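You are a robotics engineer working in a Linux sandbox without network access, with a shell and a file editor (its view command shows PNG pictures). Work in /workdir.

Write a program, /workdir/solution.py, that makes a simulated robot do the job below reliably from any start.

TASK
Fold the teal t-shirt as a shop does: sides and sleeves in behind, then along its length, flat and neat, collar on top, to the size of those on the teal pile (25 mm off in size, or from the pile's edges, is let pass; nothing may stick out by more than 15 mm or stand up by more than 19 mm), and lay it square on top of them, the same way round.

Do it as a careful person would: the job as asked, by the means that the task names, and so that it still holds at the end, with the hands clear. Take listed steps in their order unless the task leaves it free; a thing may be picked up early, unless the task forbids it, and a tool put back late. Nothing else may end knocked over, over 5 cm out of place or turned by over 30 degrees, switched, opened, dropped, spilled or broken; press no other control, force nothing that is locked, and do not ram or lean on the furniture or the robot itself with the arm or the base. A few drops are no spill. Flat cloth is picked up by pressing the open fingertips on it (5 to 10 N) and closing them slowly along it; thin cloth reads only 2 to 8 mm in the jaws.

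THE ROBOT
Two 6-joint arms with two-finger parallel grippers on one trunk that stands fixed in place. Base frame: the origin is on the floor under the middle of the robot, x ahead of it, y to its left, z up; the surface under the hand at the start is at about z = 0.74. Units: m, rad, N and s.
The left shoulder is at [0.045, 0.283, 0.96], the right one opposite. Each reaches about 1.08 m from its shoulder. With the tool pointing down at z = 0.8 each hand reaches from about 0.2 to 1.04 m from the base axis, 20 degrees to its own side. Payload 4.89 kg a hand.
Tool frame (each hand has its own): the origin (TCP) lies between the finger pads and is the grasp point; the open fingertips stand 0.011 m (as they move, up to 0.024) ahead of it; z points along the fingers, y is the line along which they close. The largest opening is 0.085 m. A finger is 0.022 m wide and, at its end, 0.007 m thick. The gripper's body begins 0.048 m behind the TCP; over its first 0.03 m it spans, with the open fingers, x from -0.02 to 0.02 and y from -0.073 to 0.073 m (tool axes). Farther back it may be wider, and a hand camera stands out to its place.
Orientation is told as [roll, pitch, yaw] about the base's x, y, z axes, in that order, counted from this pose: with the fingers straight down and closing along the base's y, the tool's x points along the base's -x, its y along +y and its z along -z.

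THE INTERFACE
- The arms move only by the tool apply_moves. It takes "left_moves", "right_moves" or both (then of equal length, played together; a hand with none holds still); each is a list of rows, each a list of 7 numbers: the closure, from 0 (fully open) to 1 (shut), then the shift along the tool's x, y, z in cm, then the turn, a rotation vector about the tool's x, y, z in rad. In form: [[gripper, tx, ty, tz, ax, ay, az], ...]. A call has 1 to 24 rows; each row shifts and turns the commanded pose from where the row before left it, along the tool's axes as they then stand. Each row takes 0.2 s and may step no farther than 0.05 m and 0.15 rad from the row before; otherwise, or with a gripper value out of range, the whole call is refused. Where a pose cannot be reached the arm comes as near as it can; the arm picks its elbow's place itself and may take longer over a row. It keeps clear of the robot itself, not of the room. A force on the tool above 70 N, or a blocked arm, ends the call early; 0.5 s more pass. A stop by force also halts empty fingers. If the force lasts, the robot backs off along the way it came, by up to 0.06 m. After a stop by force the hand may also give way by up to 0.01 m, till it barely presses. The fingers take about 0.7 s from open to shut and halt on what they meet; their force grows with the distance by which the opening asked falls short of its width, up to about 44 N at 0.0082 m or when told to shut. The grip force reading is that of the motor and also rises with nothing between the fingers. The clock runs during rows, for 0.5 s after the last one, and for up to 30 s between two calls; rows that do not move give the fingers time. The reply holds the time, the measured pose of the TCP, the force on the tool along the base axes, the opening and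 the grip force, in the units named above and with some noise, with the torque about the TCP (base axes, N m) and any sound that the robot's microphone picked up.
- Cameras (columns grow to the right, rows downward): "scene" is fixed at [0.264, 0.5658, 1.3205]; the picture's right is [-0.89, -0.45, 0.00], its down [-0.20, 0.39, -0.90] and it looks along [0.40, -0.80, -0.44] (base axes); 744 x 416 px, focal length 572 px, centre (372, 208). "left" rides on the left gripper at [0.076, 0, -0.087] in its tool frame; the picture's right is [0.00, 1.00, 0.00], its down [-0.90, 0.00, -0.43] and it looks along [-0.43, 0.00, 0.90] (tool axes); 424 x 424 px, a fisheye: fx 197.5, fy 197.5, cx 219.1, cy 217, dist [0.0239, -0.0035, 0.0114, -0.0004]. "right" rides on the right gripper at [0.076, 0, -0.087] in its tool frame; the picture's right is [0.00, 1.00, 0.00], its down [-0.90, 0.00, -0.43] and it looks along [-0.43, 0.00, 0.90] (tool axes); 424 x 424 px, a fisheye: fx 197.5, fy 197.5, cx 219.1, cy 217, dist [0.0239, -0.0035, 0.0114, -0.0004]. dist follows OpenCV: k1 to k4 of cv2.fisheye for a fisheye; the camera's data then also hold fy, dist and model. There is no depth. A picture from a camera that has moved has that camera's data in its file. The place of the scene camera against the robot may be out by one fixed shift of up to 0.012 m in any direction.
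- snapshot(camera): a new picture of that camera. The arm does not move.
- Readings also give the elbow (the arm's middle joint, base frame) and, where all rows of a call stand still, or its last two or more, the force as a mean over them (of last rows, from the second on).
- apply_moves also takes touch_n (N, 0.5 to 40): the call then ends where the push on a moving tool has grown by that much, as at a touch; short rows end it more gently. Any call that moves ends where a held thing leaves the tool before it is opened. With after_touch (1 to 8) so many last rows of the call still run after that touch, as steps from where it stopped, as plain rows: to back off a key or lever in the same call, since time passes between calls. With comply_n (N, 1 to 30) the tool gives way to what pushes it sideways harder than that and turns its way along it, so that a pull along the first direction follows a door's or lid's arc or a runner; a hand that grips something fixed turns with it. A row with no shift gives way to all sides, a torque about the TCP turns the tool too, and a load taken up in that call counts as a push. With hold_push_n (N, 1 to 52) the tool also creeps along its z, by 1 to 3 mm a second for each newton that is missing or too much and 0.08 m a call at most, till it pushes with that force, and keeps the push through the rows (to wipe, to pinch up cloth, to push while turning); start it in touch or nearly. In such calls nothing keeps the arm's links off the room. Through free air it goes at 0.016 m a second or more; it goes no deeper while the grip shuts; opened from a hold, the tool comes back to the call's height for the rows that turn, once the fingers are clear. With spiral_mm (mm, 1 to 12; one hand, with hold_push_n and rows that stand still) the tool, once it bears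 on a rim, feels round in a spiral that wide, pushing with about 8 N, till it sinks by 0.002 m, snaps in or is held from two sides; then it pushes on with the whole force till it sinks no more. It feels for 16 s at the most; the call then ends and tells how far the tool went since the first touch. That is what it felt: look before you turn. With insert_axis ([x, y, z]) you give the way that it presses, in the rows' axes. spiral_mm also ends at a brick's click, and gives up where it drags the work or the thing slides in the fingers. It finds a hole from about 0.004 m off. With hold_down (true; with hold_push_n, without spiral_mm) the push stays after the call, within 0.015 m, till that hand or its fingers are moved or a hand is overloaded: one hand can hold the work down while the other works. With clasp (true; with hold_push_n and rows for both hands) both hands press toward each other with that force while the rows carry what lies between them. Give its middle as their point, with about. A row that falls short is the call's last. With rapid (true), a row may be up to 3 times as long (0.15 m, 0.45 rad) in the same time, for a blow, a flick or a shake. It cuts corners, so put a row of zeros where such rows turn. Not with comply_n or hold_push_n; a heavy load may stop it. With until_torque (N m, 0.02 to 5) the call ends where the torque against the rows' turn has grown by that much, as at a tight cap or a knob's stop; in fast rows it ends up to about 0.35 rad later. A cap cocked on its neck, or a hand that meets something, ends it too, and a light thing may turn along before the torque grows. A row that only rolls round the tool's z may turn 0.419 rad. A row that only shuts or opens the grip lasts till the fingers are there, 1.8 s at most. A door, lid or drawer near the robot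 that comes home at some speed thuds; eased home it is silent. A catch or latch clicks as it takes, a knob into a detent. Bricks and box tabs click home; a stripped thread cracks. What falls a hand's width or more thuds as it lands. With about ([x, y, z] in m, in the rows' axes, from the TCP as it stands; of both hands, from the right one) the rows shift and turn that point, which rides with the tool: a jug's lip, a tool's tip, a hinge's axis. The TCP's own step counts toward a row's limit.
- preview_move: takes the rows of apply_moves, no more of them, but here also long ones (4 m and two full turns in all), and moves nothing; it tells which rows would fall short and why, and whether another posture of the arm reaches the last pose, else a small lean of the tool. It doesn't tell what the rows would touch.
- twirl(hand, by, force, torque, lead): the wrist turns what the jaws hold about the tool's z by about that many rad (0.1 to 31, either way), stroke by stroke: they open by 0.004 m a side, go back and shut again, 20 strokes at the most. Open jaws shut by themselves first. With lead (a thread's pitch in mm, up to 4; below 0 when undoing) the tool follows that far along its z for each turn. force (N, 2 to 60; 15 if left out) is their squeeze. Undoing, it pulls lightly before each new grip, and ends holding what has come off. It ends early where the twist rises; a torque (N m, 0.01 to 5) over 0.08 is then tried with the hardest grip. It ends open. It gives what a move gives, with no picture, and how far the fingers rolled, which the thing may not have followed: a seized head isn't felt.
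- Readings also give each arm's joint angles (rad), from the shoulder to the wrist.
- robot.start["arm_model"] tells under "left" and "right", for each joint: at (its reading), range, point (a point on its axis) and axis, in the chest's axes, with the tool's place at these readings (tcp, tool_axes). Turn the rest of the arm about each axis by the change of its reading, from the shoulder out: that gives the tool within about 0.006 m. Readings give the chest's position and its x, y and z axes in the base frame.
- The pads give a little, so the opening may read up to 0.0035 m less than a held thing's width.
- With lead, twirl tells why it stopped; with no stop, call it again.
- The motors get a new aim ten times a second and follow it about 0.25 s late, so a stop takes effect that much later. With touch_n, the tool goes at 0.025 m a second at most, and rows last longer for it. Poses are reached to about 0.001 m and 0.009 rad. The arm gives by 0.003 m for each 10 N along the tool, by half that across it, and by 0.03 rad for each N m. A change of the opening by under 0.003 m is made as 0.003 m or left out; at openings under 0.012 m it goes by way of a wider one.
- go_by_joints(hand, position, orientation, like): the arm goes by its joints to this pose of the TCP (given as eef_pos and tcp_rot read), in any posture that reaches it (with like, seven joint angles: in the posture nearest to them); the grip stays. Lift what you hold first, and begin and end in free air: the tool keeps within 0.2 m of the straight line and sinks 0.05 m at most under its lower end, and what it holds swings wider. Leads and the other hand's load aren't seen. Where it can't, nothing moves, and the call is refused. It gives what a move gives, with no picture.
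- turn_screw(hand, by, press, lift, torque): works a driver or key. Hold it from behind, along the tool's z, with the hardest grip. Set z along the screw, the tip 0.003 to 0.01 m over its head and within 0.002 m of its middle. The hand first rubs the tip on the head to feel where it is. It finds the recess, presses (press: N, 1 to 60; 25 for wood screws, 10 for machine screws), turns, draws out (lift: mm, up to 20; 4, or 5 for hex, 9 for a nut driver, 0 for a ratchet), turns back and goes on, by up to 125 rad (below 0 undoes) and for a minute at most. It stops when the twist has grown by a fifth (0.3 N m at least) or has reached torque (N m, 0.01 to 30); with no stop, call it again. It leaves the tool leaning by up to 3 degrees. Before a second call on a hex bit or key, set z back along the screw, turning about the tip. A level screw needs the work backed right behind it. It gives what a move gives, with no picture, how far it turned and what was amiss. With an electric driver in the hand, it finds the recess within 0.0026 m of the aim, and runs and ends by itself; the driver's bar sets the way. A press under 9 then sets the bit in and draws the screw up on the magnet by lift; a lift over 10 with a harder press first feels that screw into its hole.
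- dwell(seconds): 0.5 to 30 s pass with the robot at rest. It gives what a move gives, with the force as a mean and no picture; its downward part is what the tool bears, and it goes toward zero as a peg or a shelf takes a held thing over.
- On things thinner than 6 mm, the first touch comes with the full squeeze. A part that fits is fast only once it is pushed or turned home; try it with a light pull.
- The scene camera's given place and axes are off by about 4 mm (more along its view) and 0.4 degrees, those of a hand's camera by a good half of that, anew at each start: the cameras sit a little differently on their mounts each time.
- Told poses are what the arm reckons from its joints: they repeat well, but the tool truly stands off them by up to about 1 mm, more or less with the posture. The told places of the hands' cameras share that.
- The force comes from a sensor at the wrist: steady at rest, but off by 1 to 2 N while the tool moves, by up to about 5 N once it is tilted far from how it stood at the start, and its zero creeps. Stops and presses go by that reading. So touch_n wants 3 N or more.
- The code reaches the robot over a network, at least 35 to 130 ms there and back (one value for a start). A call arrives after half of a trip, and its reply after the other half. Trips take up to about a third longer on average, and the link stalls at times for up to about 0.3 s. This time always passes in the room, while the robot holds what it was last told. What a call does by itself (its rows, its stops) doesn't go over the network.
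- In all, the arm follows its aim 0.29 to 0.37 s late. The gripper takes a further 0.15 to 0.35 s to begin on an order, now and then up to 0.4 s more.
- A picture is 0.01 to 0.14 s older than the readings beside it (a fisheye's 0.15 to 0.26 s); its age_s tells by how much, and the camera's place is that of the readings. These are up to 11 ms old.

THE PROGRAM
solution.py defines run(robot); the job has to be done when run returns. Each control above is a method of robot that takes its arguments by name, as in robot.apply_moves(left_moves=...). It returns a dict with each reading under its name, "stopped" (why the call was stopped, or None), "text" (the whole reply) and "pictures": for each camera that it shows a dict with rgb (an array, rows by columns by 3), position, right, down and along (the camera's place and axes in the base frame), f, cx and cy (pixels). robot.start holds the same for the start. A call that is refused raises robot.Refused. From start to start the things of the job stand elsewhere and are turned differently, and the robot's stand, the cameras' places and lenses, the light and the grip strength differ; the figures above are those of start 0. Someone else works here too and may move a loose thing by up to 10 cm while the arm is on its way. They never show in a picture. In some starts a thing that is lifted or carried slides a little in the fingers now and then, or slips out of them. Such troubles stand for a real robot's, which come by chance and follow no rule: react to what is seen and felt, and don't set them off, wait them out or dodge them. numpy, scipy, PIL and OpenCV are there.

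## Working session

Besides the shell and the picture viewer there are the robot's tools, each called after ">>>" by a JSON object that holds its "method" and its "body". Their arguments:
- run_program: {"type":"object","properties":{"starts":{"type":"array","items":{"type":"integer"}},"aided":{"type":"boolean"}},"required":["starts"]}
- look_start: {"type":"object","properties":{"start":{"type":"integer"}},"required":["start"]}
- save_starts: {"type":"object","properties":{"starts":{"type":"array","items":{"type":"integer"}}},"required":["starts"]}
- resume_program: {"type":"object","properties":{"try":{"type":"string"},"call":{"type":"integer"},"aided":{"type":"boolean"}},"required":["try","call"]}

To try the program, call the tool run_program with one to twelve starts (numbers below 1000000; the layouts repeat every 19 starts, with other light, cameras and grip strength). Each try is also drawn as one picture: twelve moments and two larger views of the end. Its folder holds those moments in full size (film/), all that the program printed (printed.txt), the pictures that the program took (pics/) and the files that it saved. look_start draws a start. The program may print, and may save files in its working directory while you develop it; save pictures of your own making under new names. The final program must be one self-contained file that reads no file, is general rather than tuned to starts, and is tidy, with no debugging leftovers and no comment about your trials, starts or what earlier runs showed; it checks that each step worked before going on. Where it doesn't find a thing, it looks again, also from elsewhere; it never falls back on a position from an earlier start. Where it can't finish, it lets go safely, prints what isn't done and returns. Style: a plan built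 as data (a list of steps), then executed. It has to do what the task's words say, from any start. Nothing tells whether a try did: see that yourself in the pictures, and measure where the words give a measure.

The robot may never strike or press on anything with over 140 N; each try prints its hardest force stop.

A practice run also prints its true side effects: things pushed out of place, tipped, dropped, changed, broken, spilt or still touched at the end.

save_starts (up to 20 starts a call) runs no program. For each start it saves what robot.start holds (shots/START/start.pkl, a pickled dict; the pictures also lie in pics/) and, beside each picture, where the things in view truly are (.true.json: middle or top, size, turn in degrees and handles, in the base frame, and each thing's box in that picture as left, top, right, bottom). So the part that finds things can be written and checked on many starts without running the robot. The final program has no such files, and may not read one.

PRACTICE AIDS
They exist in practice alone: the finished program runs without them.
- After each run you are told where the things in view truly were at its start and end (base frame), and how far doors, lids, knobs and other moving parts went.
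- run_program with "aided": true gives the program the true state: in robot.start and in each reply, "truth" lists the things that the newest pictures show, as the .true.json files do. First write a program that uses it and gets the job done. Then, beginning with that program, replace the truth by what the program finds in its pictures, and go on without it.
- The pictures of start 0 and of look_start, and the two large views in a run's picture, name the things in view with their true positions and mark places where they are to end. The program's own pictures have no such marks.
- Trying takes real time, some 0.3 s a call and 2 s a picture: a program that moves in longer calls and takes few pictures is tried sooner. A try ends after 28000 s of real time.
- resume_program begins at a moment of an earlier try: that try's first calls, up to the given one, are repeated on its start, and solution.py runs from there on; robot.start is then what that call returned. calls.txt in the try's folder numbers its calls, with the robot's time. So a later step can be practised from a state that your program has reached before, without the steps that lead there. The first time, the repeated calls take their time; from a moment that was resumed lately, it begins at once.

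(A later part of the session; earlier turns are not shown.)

View /workdir/tmp/a.png

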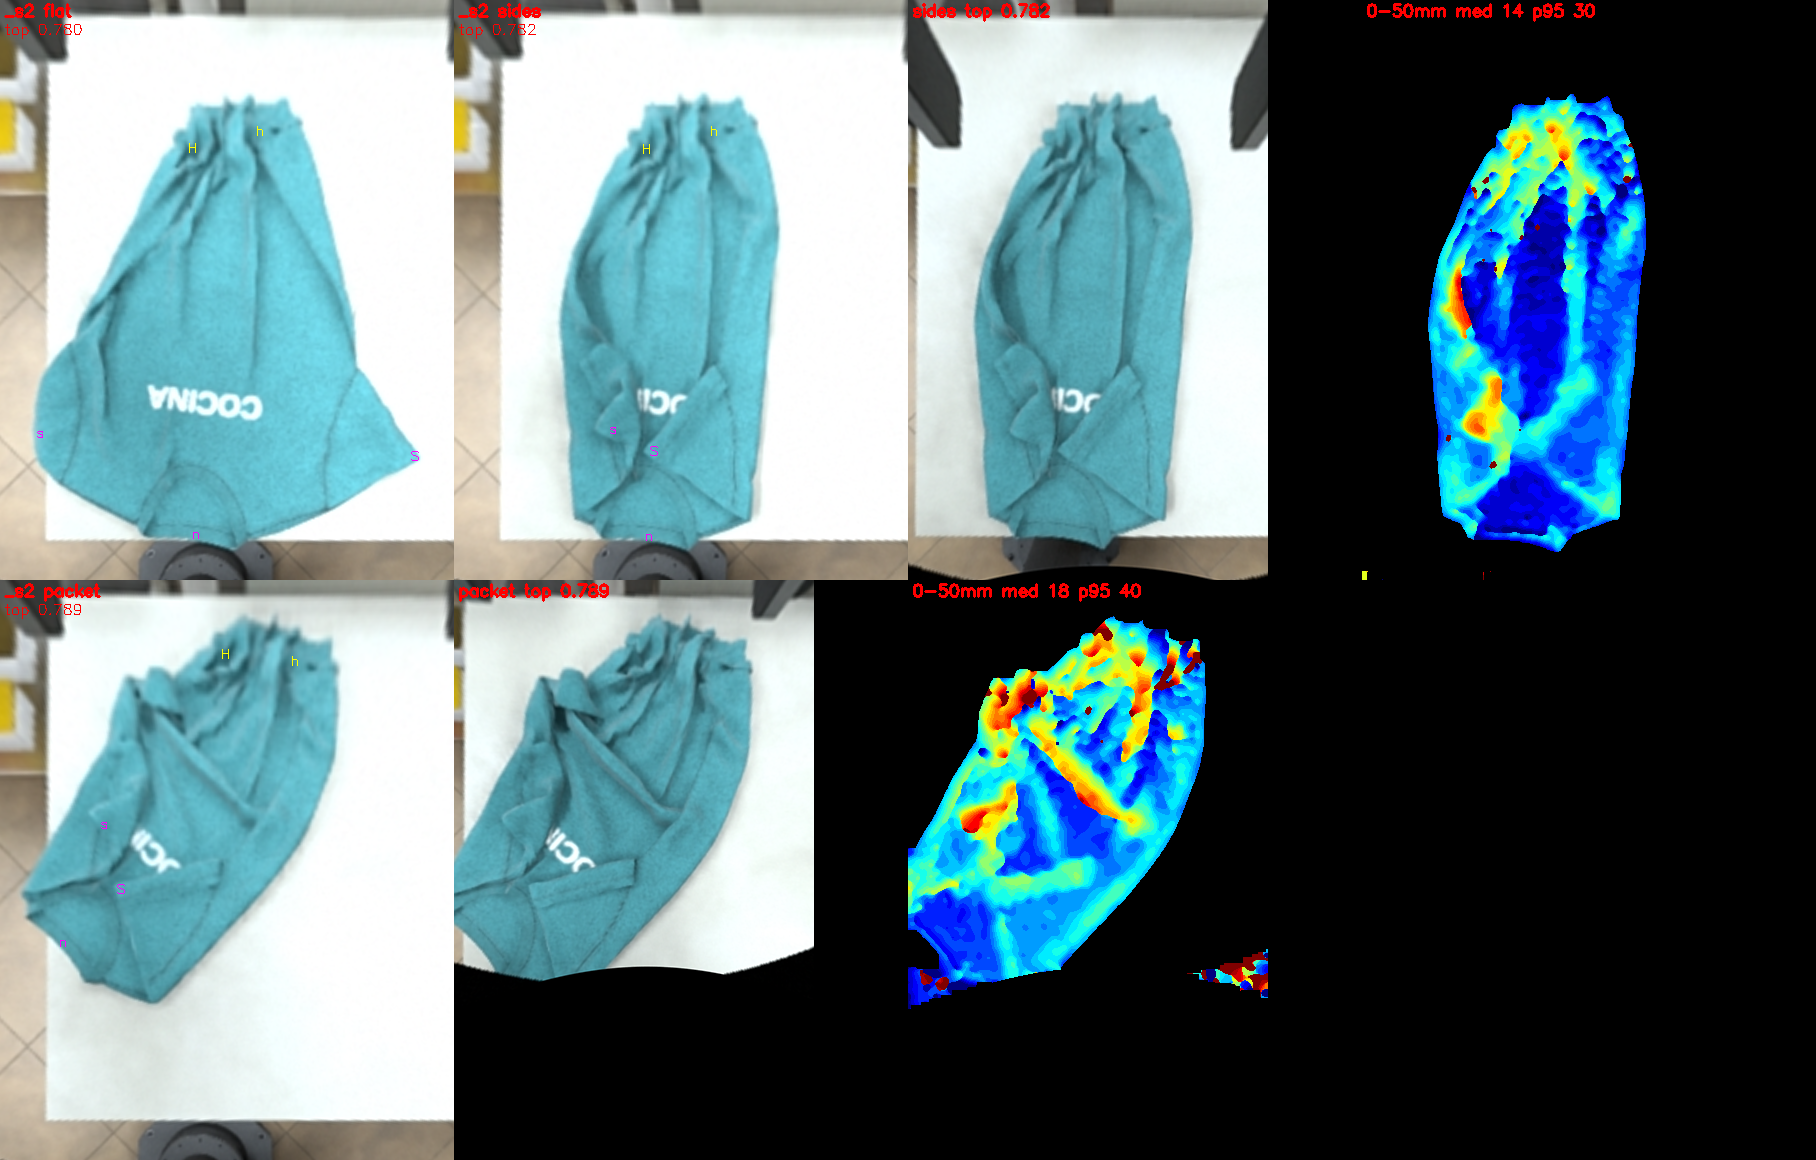

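```bash
cd /workdir; ls; wc -l src/*; cat src/base.py src/cam.py
```

```text
mock0.py
pics
q.py
runs
shots
show.py
solution.py
src
start0
tmp
v.py
w.py
  176 src/base.py
   13 src/cam.py
   57 src/exp1.py
   66 src/exp2.py
  123 src/exp3.py
   27 src/kin.py
   52 src/lib.py
   19 src/r1.py
   22 src/r2.py
  555 total
import pickle, time
import cv2
import numpy as np
from scipy.spatial.transform import Rotation

HANDS = ("left", "right")
OTHER = {"left": "right", "right": "left"}
SIDE = {"left": 1.0, "right": -1.0}
UP = np.array([0.0, 0.0, 1.0])
DOWN = np.diag([-1.0, 1.0, -1.0])
OPEN = 0.085
TABLE = 0.74


def unit(v):
    v = np.asarray(v, float)
    return v / (np.linalg.norm(v) + 1e-12)


def heading(angle):
    return np.array([np.cos(angle), np.sin(angle)])


def angle_of(v):
    return float(np.arctan2(v[1], v[0]))


def left_of(v):
    return np.array([-v[1], v[0]])


def wrap(angle, period=2 * np.pi):
    return (angle + period / 2) % period - period / 2


def at(xy, z):
    return np.array([xy[0], xy[1], z], float)


def tool(yaw=0.0, lean=0.0, toward=0.0):
    """Fingers down and turned by yaw, then leant so that they point along the heading `toward`."""
    tilt = Rotation.from_rotvec(-lean * at(left_of(heading(toward)), 0.0))
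    return (tilt * Rotation.from_rotvec(yaw * UP)).as_matrix() @ DOWN


def tip_ahead(gap):
    """How far the fingertips stand ahead of the TCP at this opening."""
    return 0.024 - 0.0572 + np.sqrt(0.0572 ** 2 - (gap / 2 - 0.0053) ** 2)


class Arm:
    """One arm: its commanded pose and what it can reach."""

    def __init__(self, name, reading):
        model = reading["arm_model"][name]
        joints = np.array(model["point"]) + reading["chest position"]
        tcp = np.array(model["tcp"]) + reading["chest position"]
        normal = unit(model["axis"][1])
        flat = joints - np.outer(joints @ normal, normal)
        self.name = name
        self.base = joints[0]
        self.span = np.linalg.norm(flat[3] - flat[1]) + np.linalg.norm(flat[4] - flat[3])
        self.offset = (joints[5] - joints[0]) @ normal
        self.wrist = abs((joints[6] - joints[5]) @ model["axis"][5])
        self.hand = abs((tcp - joints[5]) @ model["axis"][6])
        self.gap = reading[name + "_finger_gap"]
        self.sync(reading)

    def sync(self, reading):
        self.pos = np.array(reading[self.name + "_eef_pos"], float)
        self.rot = Rotation.from_euler("xyz", reading[self.name + "_tcp_rot"]).as_matrix() @ DOWN
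        self.yaw = wrap(2 * np.arctan2(*Rotation.from_matrix(self.rot @ DOWN).as_quat()[2:]))

    def bearing(self, p):
        return angle_of(np.asarray(p)[:2] - self.base[:2])

    def slack(self, p, rot):
        """By how much the arm is longer than this pose needs."""
        centre = p - self.hand * rot[:, 2] - self.base
        plane = angle_of(centre) - np.arcsin(np.clip(self.offset / np.linalg.norm(centre[:2]), -1, 1))
        normal = at(left_of(heading(plane)), 0.0)
        forearm_end = centre - self.offset * normal - self.wrist * unit(np.cross(rot[:, 2], normal))
        return self.span - np.linalg.norm(forearm_end)

    def upright(self, p, yaw):
        """The most upright tool that reaches p with ease."""
        options = [tool(yaw, lean, self.bearing(p)) for lean in np.arange(0.0, 1.9, 0.1)]
        slacks = np.array([self.slack(p, rot) for rot in options])
        return options[int(np.argmax(slacks >= min(0.025, slacks.max() - 0.004)))]

    def level(self, p, closing):
        """A tool with both fingertips level at p, closing as nearly along `closing` as the reach allows."""
        bearing = self.bearing(p)
        wanted = bearing + wrap(angle_of(closing) - np.pi / 2 - bearing, np.pi)
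        options = [(lean + abs(yaw - wanted) / 2, yaw, lean)
                   for yaw in np.linspace(wanted, bearing, 6) for lean in np.arange(0.0, 0.61, 0.1)]
        for _, yaw, lean in sorted(options):
            if self.slack(p, tool(yaw, lean, yaw)) > 0.008:
                return yaw, lean
        return None


class To:
    """Where a hand is to be at the end of a leg; what is left out stays as it is."""

    def __init__(self, pos=None, gap=None, yaw=None, rot=None):
        self.pos, self.gap, self.yaw, self.rot = pos, gap, yaw, rot


class Rig:
    def __init__(self, robot):
        self.robot = robot
        self.reading = robot.start
        self.arm = {name: Arm(name, MODEL if 'arm_model' not in robot.start else robot.start) for name in HANDS}
        for arm in self.arm.values():
            arm.sync(robot.start); arm.gap = robot.start[arm.name + "_finger_gap"]
            if arm.gap < 0.015: arm.gap = 0.0

    def rows(self, leg):
        """The rows of one straight leg, for both hands."""
        step, count, ends = leg.get("step", 0.13), leg.get("rows", 1), {}
        for name, arm in self.arm.items():
            to = leg.get(name, To())
            arm.yaw = arm.yaw if to.yaw is None else to.yaw
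            pos = arm.pos if to.pos is None else np.asarray(to.pos, float)
            rot = to.rot if to.rot is not None else arm.rot if to.pos is None else arm.upright(pos, arm.yaw)
            turn = Rotation.from_matrix(arm.rot.T @ rot).as_rotvec()
            ends[name] = pos, rot, turn, arm.gap if to.gap is None else to.gap
            count = max(count, int(np.ceil(np.linalg.norm(pos - arm.pos) / step - 1e-6)),
                        int(np.ceil(np.linalg.norm(turn) / 0.4)))
        rows = {}
        for name, arm in self.arm.items():
            pos, rot, turn, gap = ends[name]
            axes = arm.rot @ Rotation.from_rotvec(np.outer(np.arange(count) / count, turn)).as_matrix()
            closure = float(np.clip(1 - gap / OPEN, 0, 1))
            rows[name] = [[closure, *map(float, 100 * (pos - arm.pos) @ a / count), *map(float, turn / count)]
                          for a in axes]
            arm.pos, arm.rot, arm.gap = pos, rot, gap
        return rows

    def move(self, *legs, **options):
        """Plays the legs in as few calls as possible; tells whether the hands got there."""
        used = [name for name in HANDS if any(name in leg for leg in legs)]
        parts = [self.rows(leg) for leg in legs]
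        rows = {name: [row for part in parts for row in part[name]] for name in used}
        t0 = self.reading['time_s']
        for first in range(0, len(rows[used[0]]), 24):
            batch = {name + "_moves": rows[name][first:first + 24] for name in used}
            sizes = np.concatenate(list(batch.values()))
            if np.linalg.norm(sizes[:, 1:4], axis=1).max() > 4.95 or np.linalg.norm(sizes[:, 4:], axis=1).max() > 0.149:
                batch["rapid"] = True
            self.reading = self.robot.apply_moves(**batch, **options)
            if self.reading["stopped"]:
                break
        missed = [name for name in used if np.linalg.norm(self.reading[name + "_eef_pos"] - self.arm[name].pos) > 0.015]
        r = self.reading
        log('%5.1f rows %d dt %.1f' % (r['time_s'], len(rows[used[0]]), r['time_s'] - t0), *[(h[0], r[h + '_eef_pos'], r[h + '_force'], r[h + '_finger_gap']) for h in used], missed or '', r['stopped'] or '', [l for l in r['text'].split('\n') if l and not any(l.startswith(q) for q in ('left_', 'right_', 'time_s', 'chest')) and 'joints allow' not in l] or '')
        if missed or self.reading["stopped"]:
            for name in used:
                self.arm[name].sync(self.reading)
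            return False
        return True

    def holds(self, name):
        return self.arm[name].gap == 0.0 and self.reading[name + "_finger_gap"] > 0.0007


T0 = time.time(); SHOTS = []
def log(*a):
    with open('log.txt', 'a') as f: print('[%d]' % (time.time() - T0), *a, file=f)
def snap(rig, c, tag=''):
    r = rig.robot.snapshot(camera=c); T = {x['name']: x for x in r.get('truth', [])}; t = T.get('teal t-shirt', {})
    with open('shots.pkl', 'ab') as f: pickle.dump((tag, r['pictures'][c], T, {h: (a.pos, a.gap) for h, a in rig.arm.items()}), f)
    log('  SNAP', tag, c, t.get('own_corners'), t.get('neck'), t.get('lies_open'), t.get('top_z')); rig.truth = T
    return r['pictures'][c]
MODEL = {'arm_model': {'left': {'at': [0.1103, 0.25691, 0.0, 1.57481, 1.8319, 1.57097, 0.1103], 'range': [[-2.96706, 2.96706], [-1.65806, 1.95477], [0.0, 0.0], [0.03491, 2.86234], [-1.15192, 4.76475], [-2.96706, 2.96706], [-3.05433, 3.05433]], 'point': [[0.06, 0.42, 0.0], [0.0448, 0.2828, 0.0], [0.0448, 0.2828, 0.0], [0.1665, 0.4011, 0.4111], [0.543, 0.3594, 0.3099], [0.529, 0.2332, 0.3099], [0.6284, 0.2222, 0.2099]], 'axis': [[0.0, 0.0, -1.0], [0.1101, 0.9939, 0.0], [0.0, 0.0, 0.0], [0.1101, 0.9939, 0.0], [-0.1101, -0.9939, 0.0], [0.9939, -0.1101, 0.0001], [-0.0002, -0.0002, 1.0]], 'slides': [False, False, False, False, False, False, False], 'tcp': [0.6284, 0.2222, 0.0679], 'tool_axes': [[-1.0, 0.0001, -0.0002], [0.0001, 1.0, 0.0002], [0.0002, 0.0002, -1.0]]}, 'right': {'at': [0.122, 0.14277, 0.0, 1.72491, 1.86733, 1.57062, 0.122], 'range': [[-2.96706, 2.96706], [-1.65806, 1.95477], [0.0, 0.0], [0.03491, 2.86234], [-1.15192, 4.76475], [-2.96706, 2.96706], [-3.05433, 3.05433]], 'point': [[0.06, -0.42, 0.0], [0.0432, -0.283, 0.0], [0.0432, -0.283, 0.0], [0.1192, -0.4057, 0.4207], [0.4912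, -0.3601, 0.306], [0.4758, -0.234, 0.306], [0.575, -0.2218, 0.2059]], 'axis': [[0.0, 0.0, 1.0], [-0.1217, 0.9926, 0.0], [0.0, 0.0, 0.0], [-0.1217, 0.9926, 0.0], [0.1217, -0.9926, 0.0], [-0.9926, -0.1217, 0.0004], [-0.0004, 0.0002, -1.0]], 'slides': [False, False, False, False, False, False, False], 'tcp': [0.5749, -0.2218, 0.0639], 'tool_axes': [[-1.0, -0.0001, 0.0004], [-0.0001, 1.0, 0.0002], [-0.0004, 0.0002, -1.0]]}}, 'chest position': [-0.0, 0.0001, 0.96], 'left_eef_pos': [0.6285, 0.2222, 1.0278], 'right_eef_pos': [0.5748, -0.2219, 1.024], 'left_tcp_rot': [0.0, 0.0, 0.0], 'right_tcp_rot': [0.0, 0.0, 0.0], 'left_finger_gap': 0.0853, 'right_finger_gap': 0.0853}
import numpy as np, cv2
def project(pic, P):
    d = np.asarray(P, float) - pic['position']
    x, y, z = d @ pic['right'], d @ pic['down'], d @ pic['along']
    if pic.get('model') == 'fisheye':
        r = np.hypot(x, y) + 1e-12; th = np.arctan2(r, z); k = pic['dist']; t2 = th * th
        td = th * (1 + t2 * (k[0] + t2 * (k[1] + t2 * (k[2] + t2 * k[3]))))
        return pic['cx'] + pic['f'] * td * x / r, pic['cy'] + pic['fy'] * td * y / r
    return pic['cx'] + pic['f'] * x / z, pic['cy'] + pic['f'] * y / z
def ortho(pic, z=0.74, x0=0.3, x1=1.2, y0=-1.2, y1=0.2, res=0.0015):
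    X, Y = np.meshgrid(np.arange(x1, x0, -res), np.arange(y1, y0, -res), indexing='ij')
    u, v = project(pic, np.stack([X, Y, np.full_like(X, z)], -1))
    return cv2.remap(pic['rgb'], u.astype('f4'), v.astype('f4'), cv2.INTER_CUBIC)
```

```bash
cd /workdir; cat src/lib.py; cat src/r2.py
```

```text
def teal(rgb):
    f=cv2.GaussianBlur(rgb.astype('f4'),(0,0),0.8); r,g,b=f[...,0],f[...,1],f[...,2]
    return (r<0.76*np.minimum(g,b))&(g>25)&(np.abs(g-b)<0.3*g)
def cloth_pts(pic,ymin=-0.68,z=0.746):
    res=0.002; o=ortho(pic,z,0.3,1.2,ymin,0.25,res); m=teal(o).astype('u1')
    cs,_=cv2.findContours(m,cv2.RETR_EXTERNAL,cv2.CHAIN_APPROX_NONE); m[:]=0; cv2.drawContours(m,[max(cs,key=cv2.contourArea)],0,1,-1); i,j=np.nonzero(m)
    return np.stack([1.2-i*res,0.25-j*res],1)
def inward(P,p,r=0.05):
    return unit(P[np.linalg.norm(P-p,axis=1)<r].mean(0)-p)
def extreme(P,d,n=12): return P[np.argsort(-(P@d))[:n]].mean(0)
class Frame:
    def __init__(s,o,a): s.o,s.a=np.asarray(o,float)[:2],a; s.M=np.stack([heading(a),left_of(heading(a))])
    def xy(s,u,v): return s.o+np.array([u,v])@s.M
    def uv(s,P): return (np.asarray(P)[...,:2]-s.o)@s.M.T
def setup(robot):
    global rig,L,R,A,m
    rig=Rig(robot); A=rig.arm; L,R=A['left'],A['right']; m=rig.move
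def tips(h,p,yaw=None,gap=None,rot=None):
    yaw=A[h].yaw if yaw is None else yaw
    if rot is None: rot=A[h].upright(p,yaw); rot=A[h].upright(p-0.024*rot[:,2],yaw)
    return To(p-tip_ahead(gap or 0.)*rot[:,2],gap,yaw,rot)
def pinch(spots,gap=0.05,thick=0.0):
    """spots: hand -> (where the standing finger is put, direction in which the other finger starts)"""
    legs=[{},{},{},{},{}]
    for h,(p,c) in spots.items():
        arm=A[h]; yaw,lean=arm.level(at(p,0.76),c); Rm=tool(yaw,lean,yaw); log('pinch',h,p,yaw,lean); d=left_of(heading(yaw)); d=d*np.sign(d@c)
        def place(g,up=0.): return at(p+d*g/2,TABLE-0.0003+thick+0.009*np.sin(lean)+up)-Rm[:,2]*tip_ahead(g)
        for leg,to in zip(legs,[To(place(gap,0.08),gap,yaw),To(place(gap,0.015),rot=Rm),To(place(gap),rot=Rm),To(place(gap/2),gap/2,rot=Rm),To(place(0.),0.,rot=Rm)]): leg[h]=to
    m(*legs)
    return all(rig.holds(h) for h in spots)
def both(F,u,z,D,yaw=None,gap=None,**k): return dict(**{h:To(at(F.xy(u,SIDE[h]*D/2),z),gap,None if yaw is None else yaw+F.a) for h in HANDS},**k)
def zip2(d,**k): return [dict(zip(d,t),**k) for t in zip(*d.values())]
def VIEW(): return dict(left=To((0.5,0.4,1.1),OPEN,0.),right=To((0.68,-0.2,1.24),OPEN,0.,tool(0,0.15,0)))
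def stereo(tag,x,y,z=1.08):
    for dx,dy in ((-0.03,-0.08),(0.03,0),(-0.03,0.08)):
        m(dict(right=To((x+dx,y+dy,z),OPEN,0.),left=To((0.5,0.45,1.1),OPEN,0.)),STILL); snap(rig,'right','st_'+tag)
def body(P,F,lo,hi):
    U=F.uv(P); us=np.arange(lo,hi,0.01); mid=[(U[abs(U[:,0]-u)<0.004,1].min()+U[abs(U[:,0]-u)<0.004,1].max())/2 for u in us]
    k,b=np.polyfit(us,mid,1); G=Frame(F.xy(0,b),F.a+np.arctan(k)); U=G.uv(P); hem=np.percentile(U[abs(U[:,1])<0.05,0],99.8); log('body',G.xy(hem,0),np.degrees(G.a),U[:,0].min()-hem)
    return Frame(G.xy(hem,0),G.a)
def low_arc(h,a,b,top,z=0.762): return [tips(h,at(a+(b-a)*t,TABLE+top*q)) for t,q in ((0.12,0.55),(0.35,1.0),(0.8,1.0))]+[tips(h,at(b,z))]

STILL=dict(right=To(),rows=2)
def look(tag):
    m(VIEW(),STILL); return cloth_pts(snap(rig,'right',tag))
def push(c,yaw,*goals):
    F=Frame(c,yaw); ds=np.diff([F.uv(g) for g in (c,*goals)],axis=0); s=-np.sign(ds[0,1]); off=-0.1575*ds[:,0]/abs(ds[:,1])
    c0=F.xy((off.min()+off.max())/2,s*0.1575); n=s*F.M[1]; p=at(c0+n*0.025,0.7535); es=[at(c0+g-F.o+n*0.011,0.7535) for g in (c,*goals)]; e=es[-1][:2]
    m(dict(right=To(p+0.1*UP,OPEN,yaw+np.pi/2)),dict(right=To(p),step=0.04),*[dict(right=To(e),step=0.035) for e in es],dict(right=To(at(e+n*0.01,0.7535))),dict(right=To(at(e+n*0.01,0.9))))
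def comb(h,p,d,z,far=0.04,gap=0.02):
    """let go at p (fingertips), then brush on along d"""
    return [tips(h,at(p,z),gap=gap),tips(h,at(p+d*far,z),gap=gap),tips(h,at(p+d*far,z+0.08),gap=gap)]
def run(robot):
    setup(robot); D=np.linalg.norm(L.pos-R.pos)-0.025
    F=Frame((1.04,-0.15),0.); W=0.28; v=W-0.01-D/2+0.012
    legs=[both(F,-0.70,1.43,D,yaw=0.,step=0.1),both(F,-0.69,1.1,D,step=0.1),both(F,-0.44,0.9,D,step=0.07),both(F,-0.1,0.8,D,step=0.07),{h:tips(h,at(F.xy(0,SIDE[h]*D/2),0.752)) for h in HANDS}|dict(step=0.05)]
    goal={h:F.xy(-0.035,SIDE[h]*v) for h in HANDS}
    legs+=zip2({h:low_arc(h,F.xy(0,SIDE[h]*D/2),goal[h],0.04,0.752) for h in HANDS},step=0.03); m(*legs)
    m(*[dict(right=t,step=0.02) for t in comb('right',goal['right'],F.M[1],0.749,0.035)],dict(right=To((0.8,-0.4,1.0))),*[dict(left=t,step=0.02) for t in comb('left',goal['left'],unit([-0.6,-1]),0.749,0.035)])
    P=look('flat'); U=F.uv(P); vs=U[abs(U[:,0]+0.55)<0.1,1]; hem=np.percentile(U[abs(U[:,1])<0.05,0],99.8); F=Frame(F.xy(hem,np.mean(U[abs(U[:,0]+0.35)<0.03,1])),0.); U=F.uv(P); sp={}; goal={}
    for h in HANDS:
        Q=U[(U[:,0]<-0.35)]; q=extreme(Q,[0,SIDE[h]],20)-[0,SIDE[h]*0.035]; q[1]=min(q[1],0.118-F.o[1]); sp[h]=(F.xy(*q),F.M[1]*SIDE[h]); goal[h]=F.xy(q[0],SIDE[h]*(W+0.005)-q[1]); log('sleeve',h,q)
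    pinch(sp)
    al,ar=[low_arc(h,sp[h][0],goal[h],0.06,0.757)+comb(h,goal[h],-F.M[1]*SIDE[h],0.753) for h in HANDS]
    m(dict(left=al[0],right=ar[0],step=0.03),*[dict(left=t,step=0.04) for t in al[1:]],dict(left=To(at(sp['left'][0],1.0)+[0,0.1,0])),*[dict(right=t,step=0.04) for t in ar[1:]])
    P=look('sides'); U=F.uv(P); stereo('sides',0.72,-0.15,1.12)
    Lp=0.375; top=U[:,0].min(); half=0.12
    u=np.mean([U[abs(U[:,1]-SIDE[h]*half)<0.006,0].min() for h in HANDS])+0.028; sp={h:(F.xy(u,SIDE[h]*half),-F.M[0]) for h in HANDS}; log('shoulder',u,top)
    ug=Lp-(u-top)+0.012; pinch(sp,gap=0.045,thick=0.002)
    def two(G,u,z,gap=None,**k): return {h:tips(h,at(G.xy(u,SIDE[h]*half),z),gap=gap) for h in HANDS}|k
    back=max(0,F.xy(u+2*ug,0)[0]-1.015); u-=back; log('ug',ug,'back',back)
    m(two(F,u,0.765,step=0.03),*[two(F,u+a*ug,TABLE+b*ug,step=0.045) for a,b in [(0.4,0.4),(1,0.8),(1.6,0.45)]],two(F,u+2*ug,0.765,step=0.04))
    m(two(F,u+2*ug,0.756,gap=0.02),two(F,u+2*ug+0.02,0.756,gap=0.02),two(F,u+2*ug+0.01,0.85,gap=0.02))
    P=look('packet'); stereo('packet',0.85,-0.15,1.05)
```

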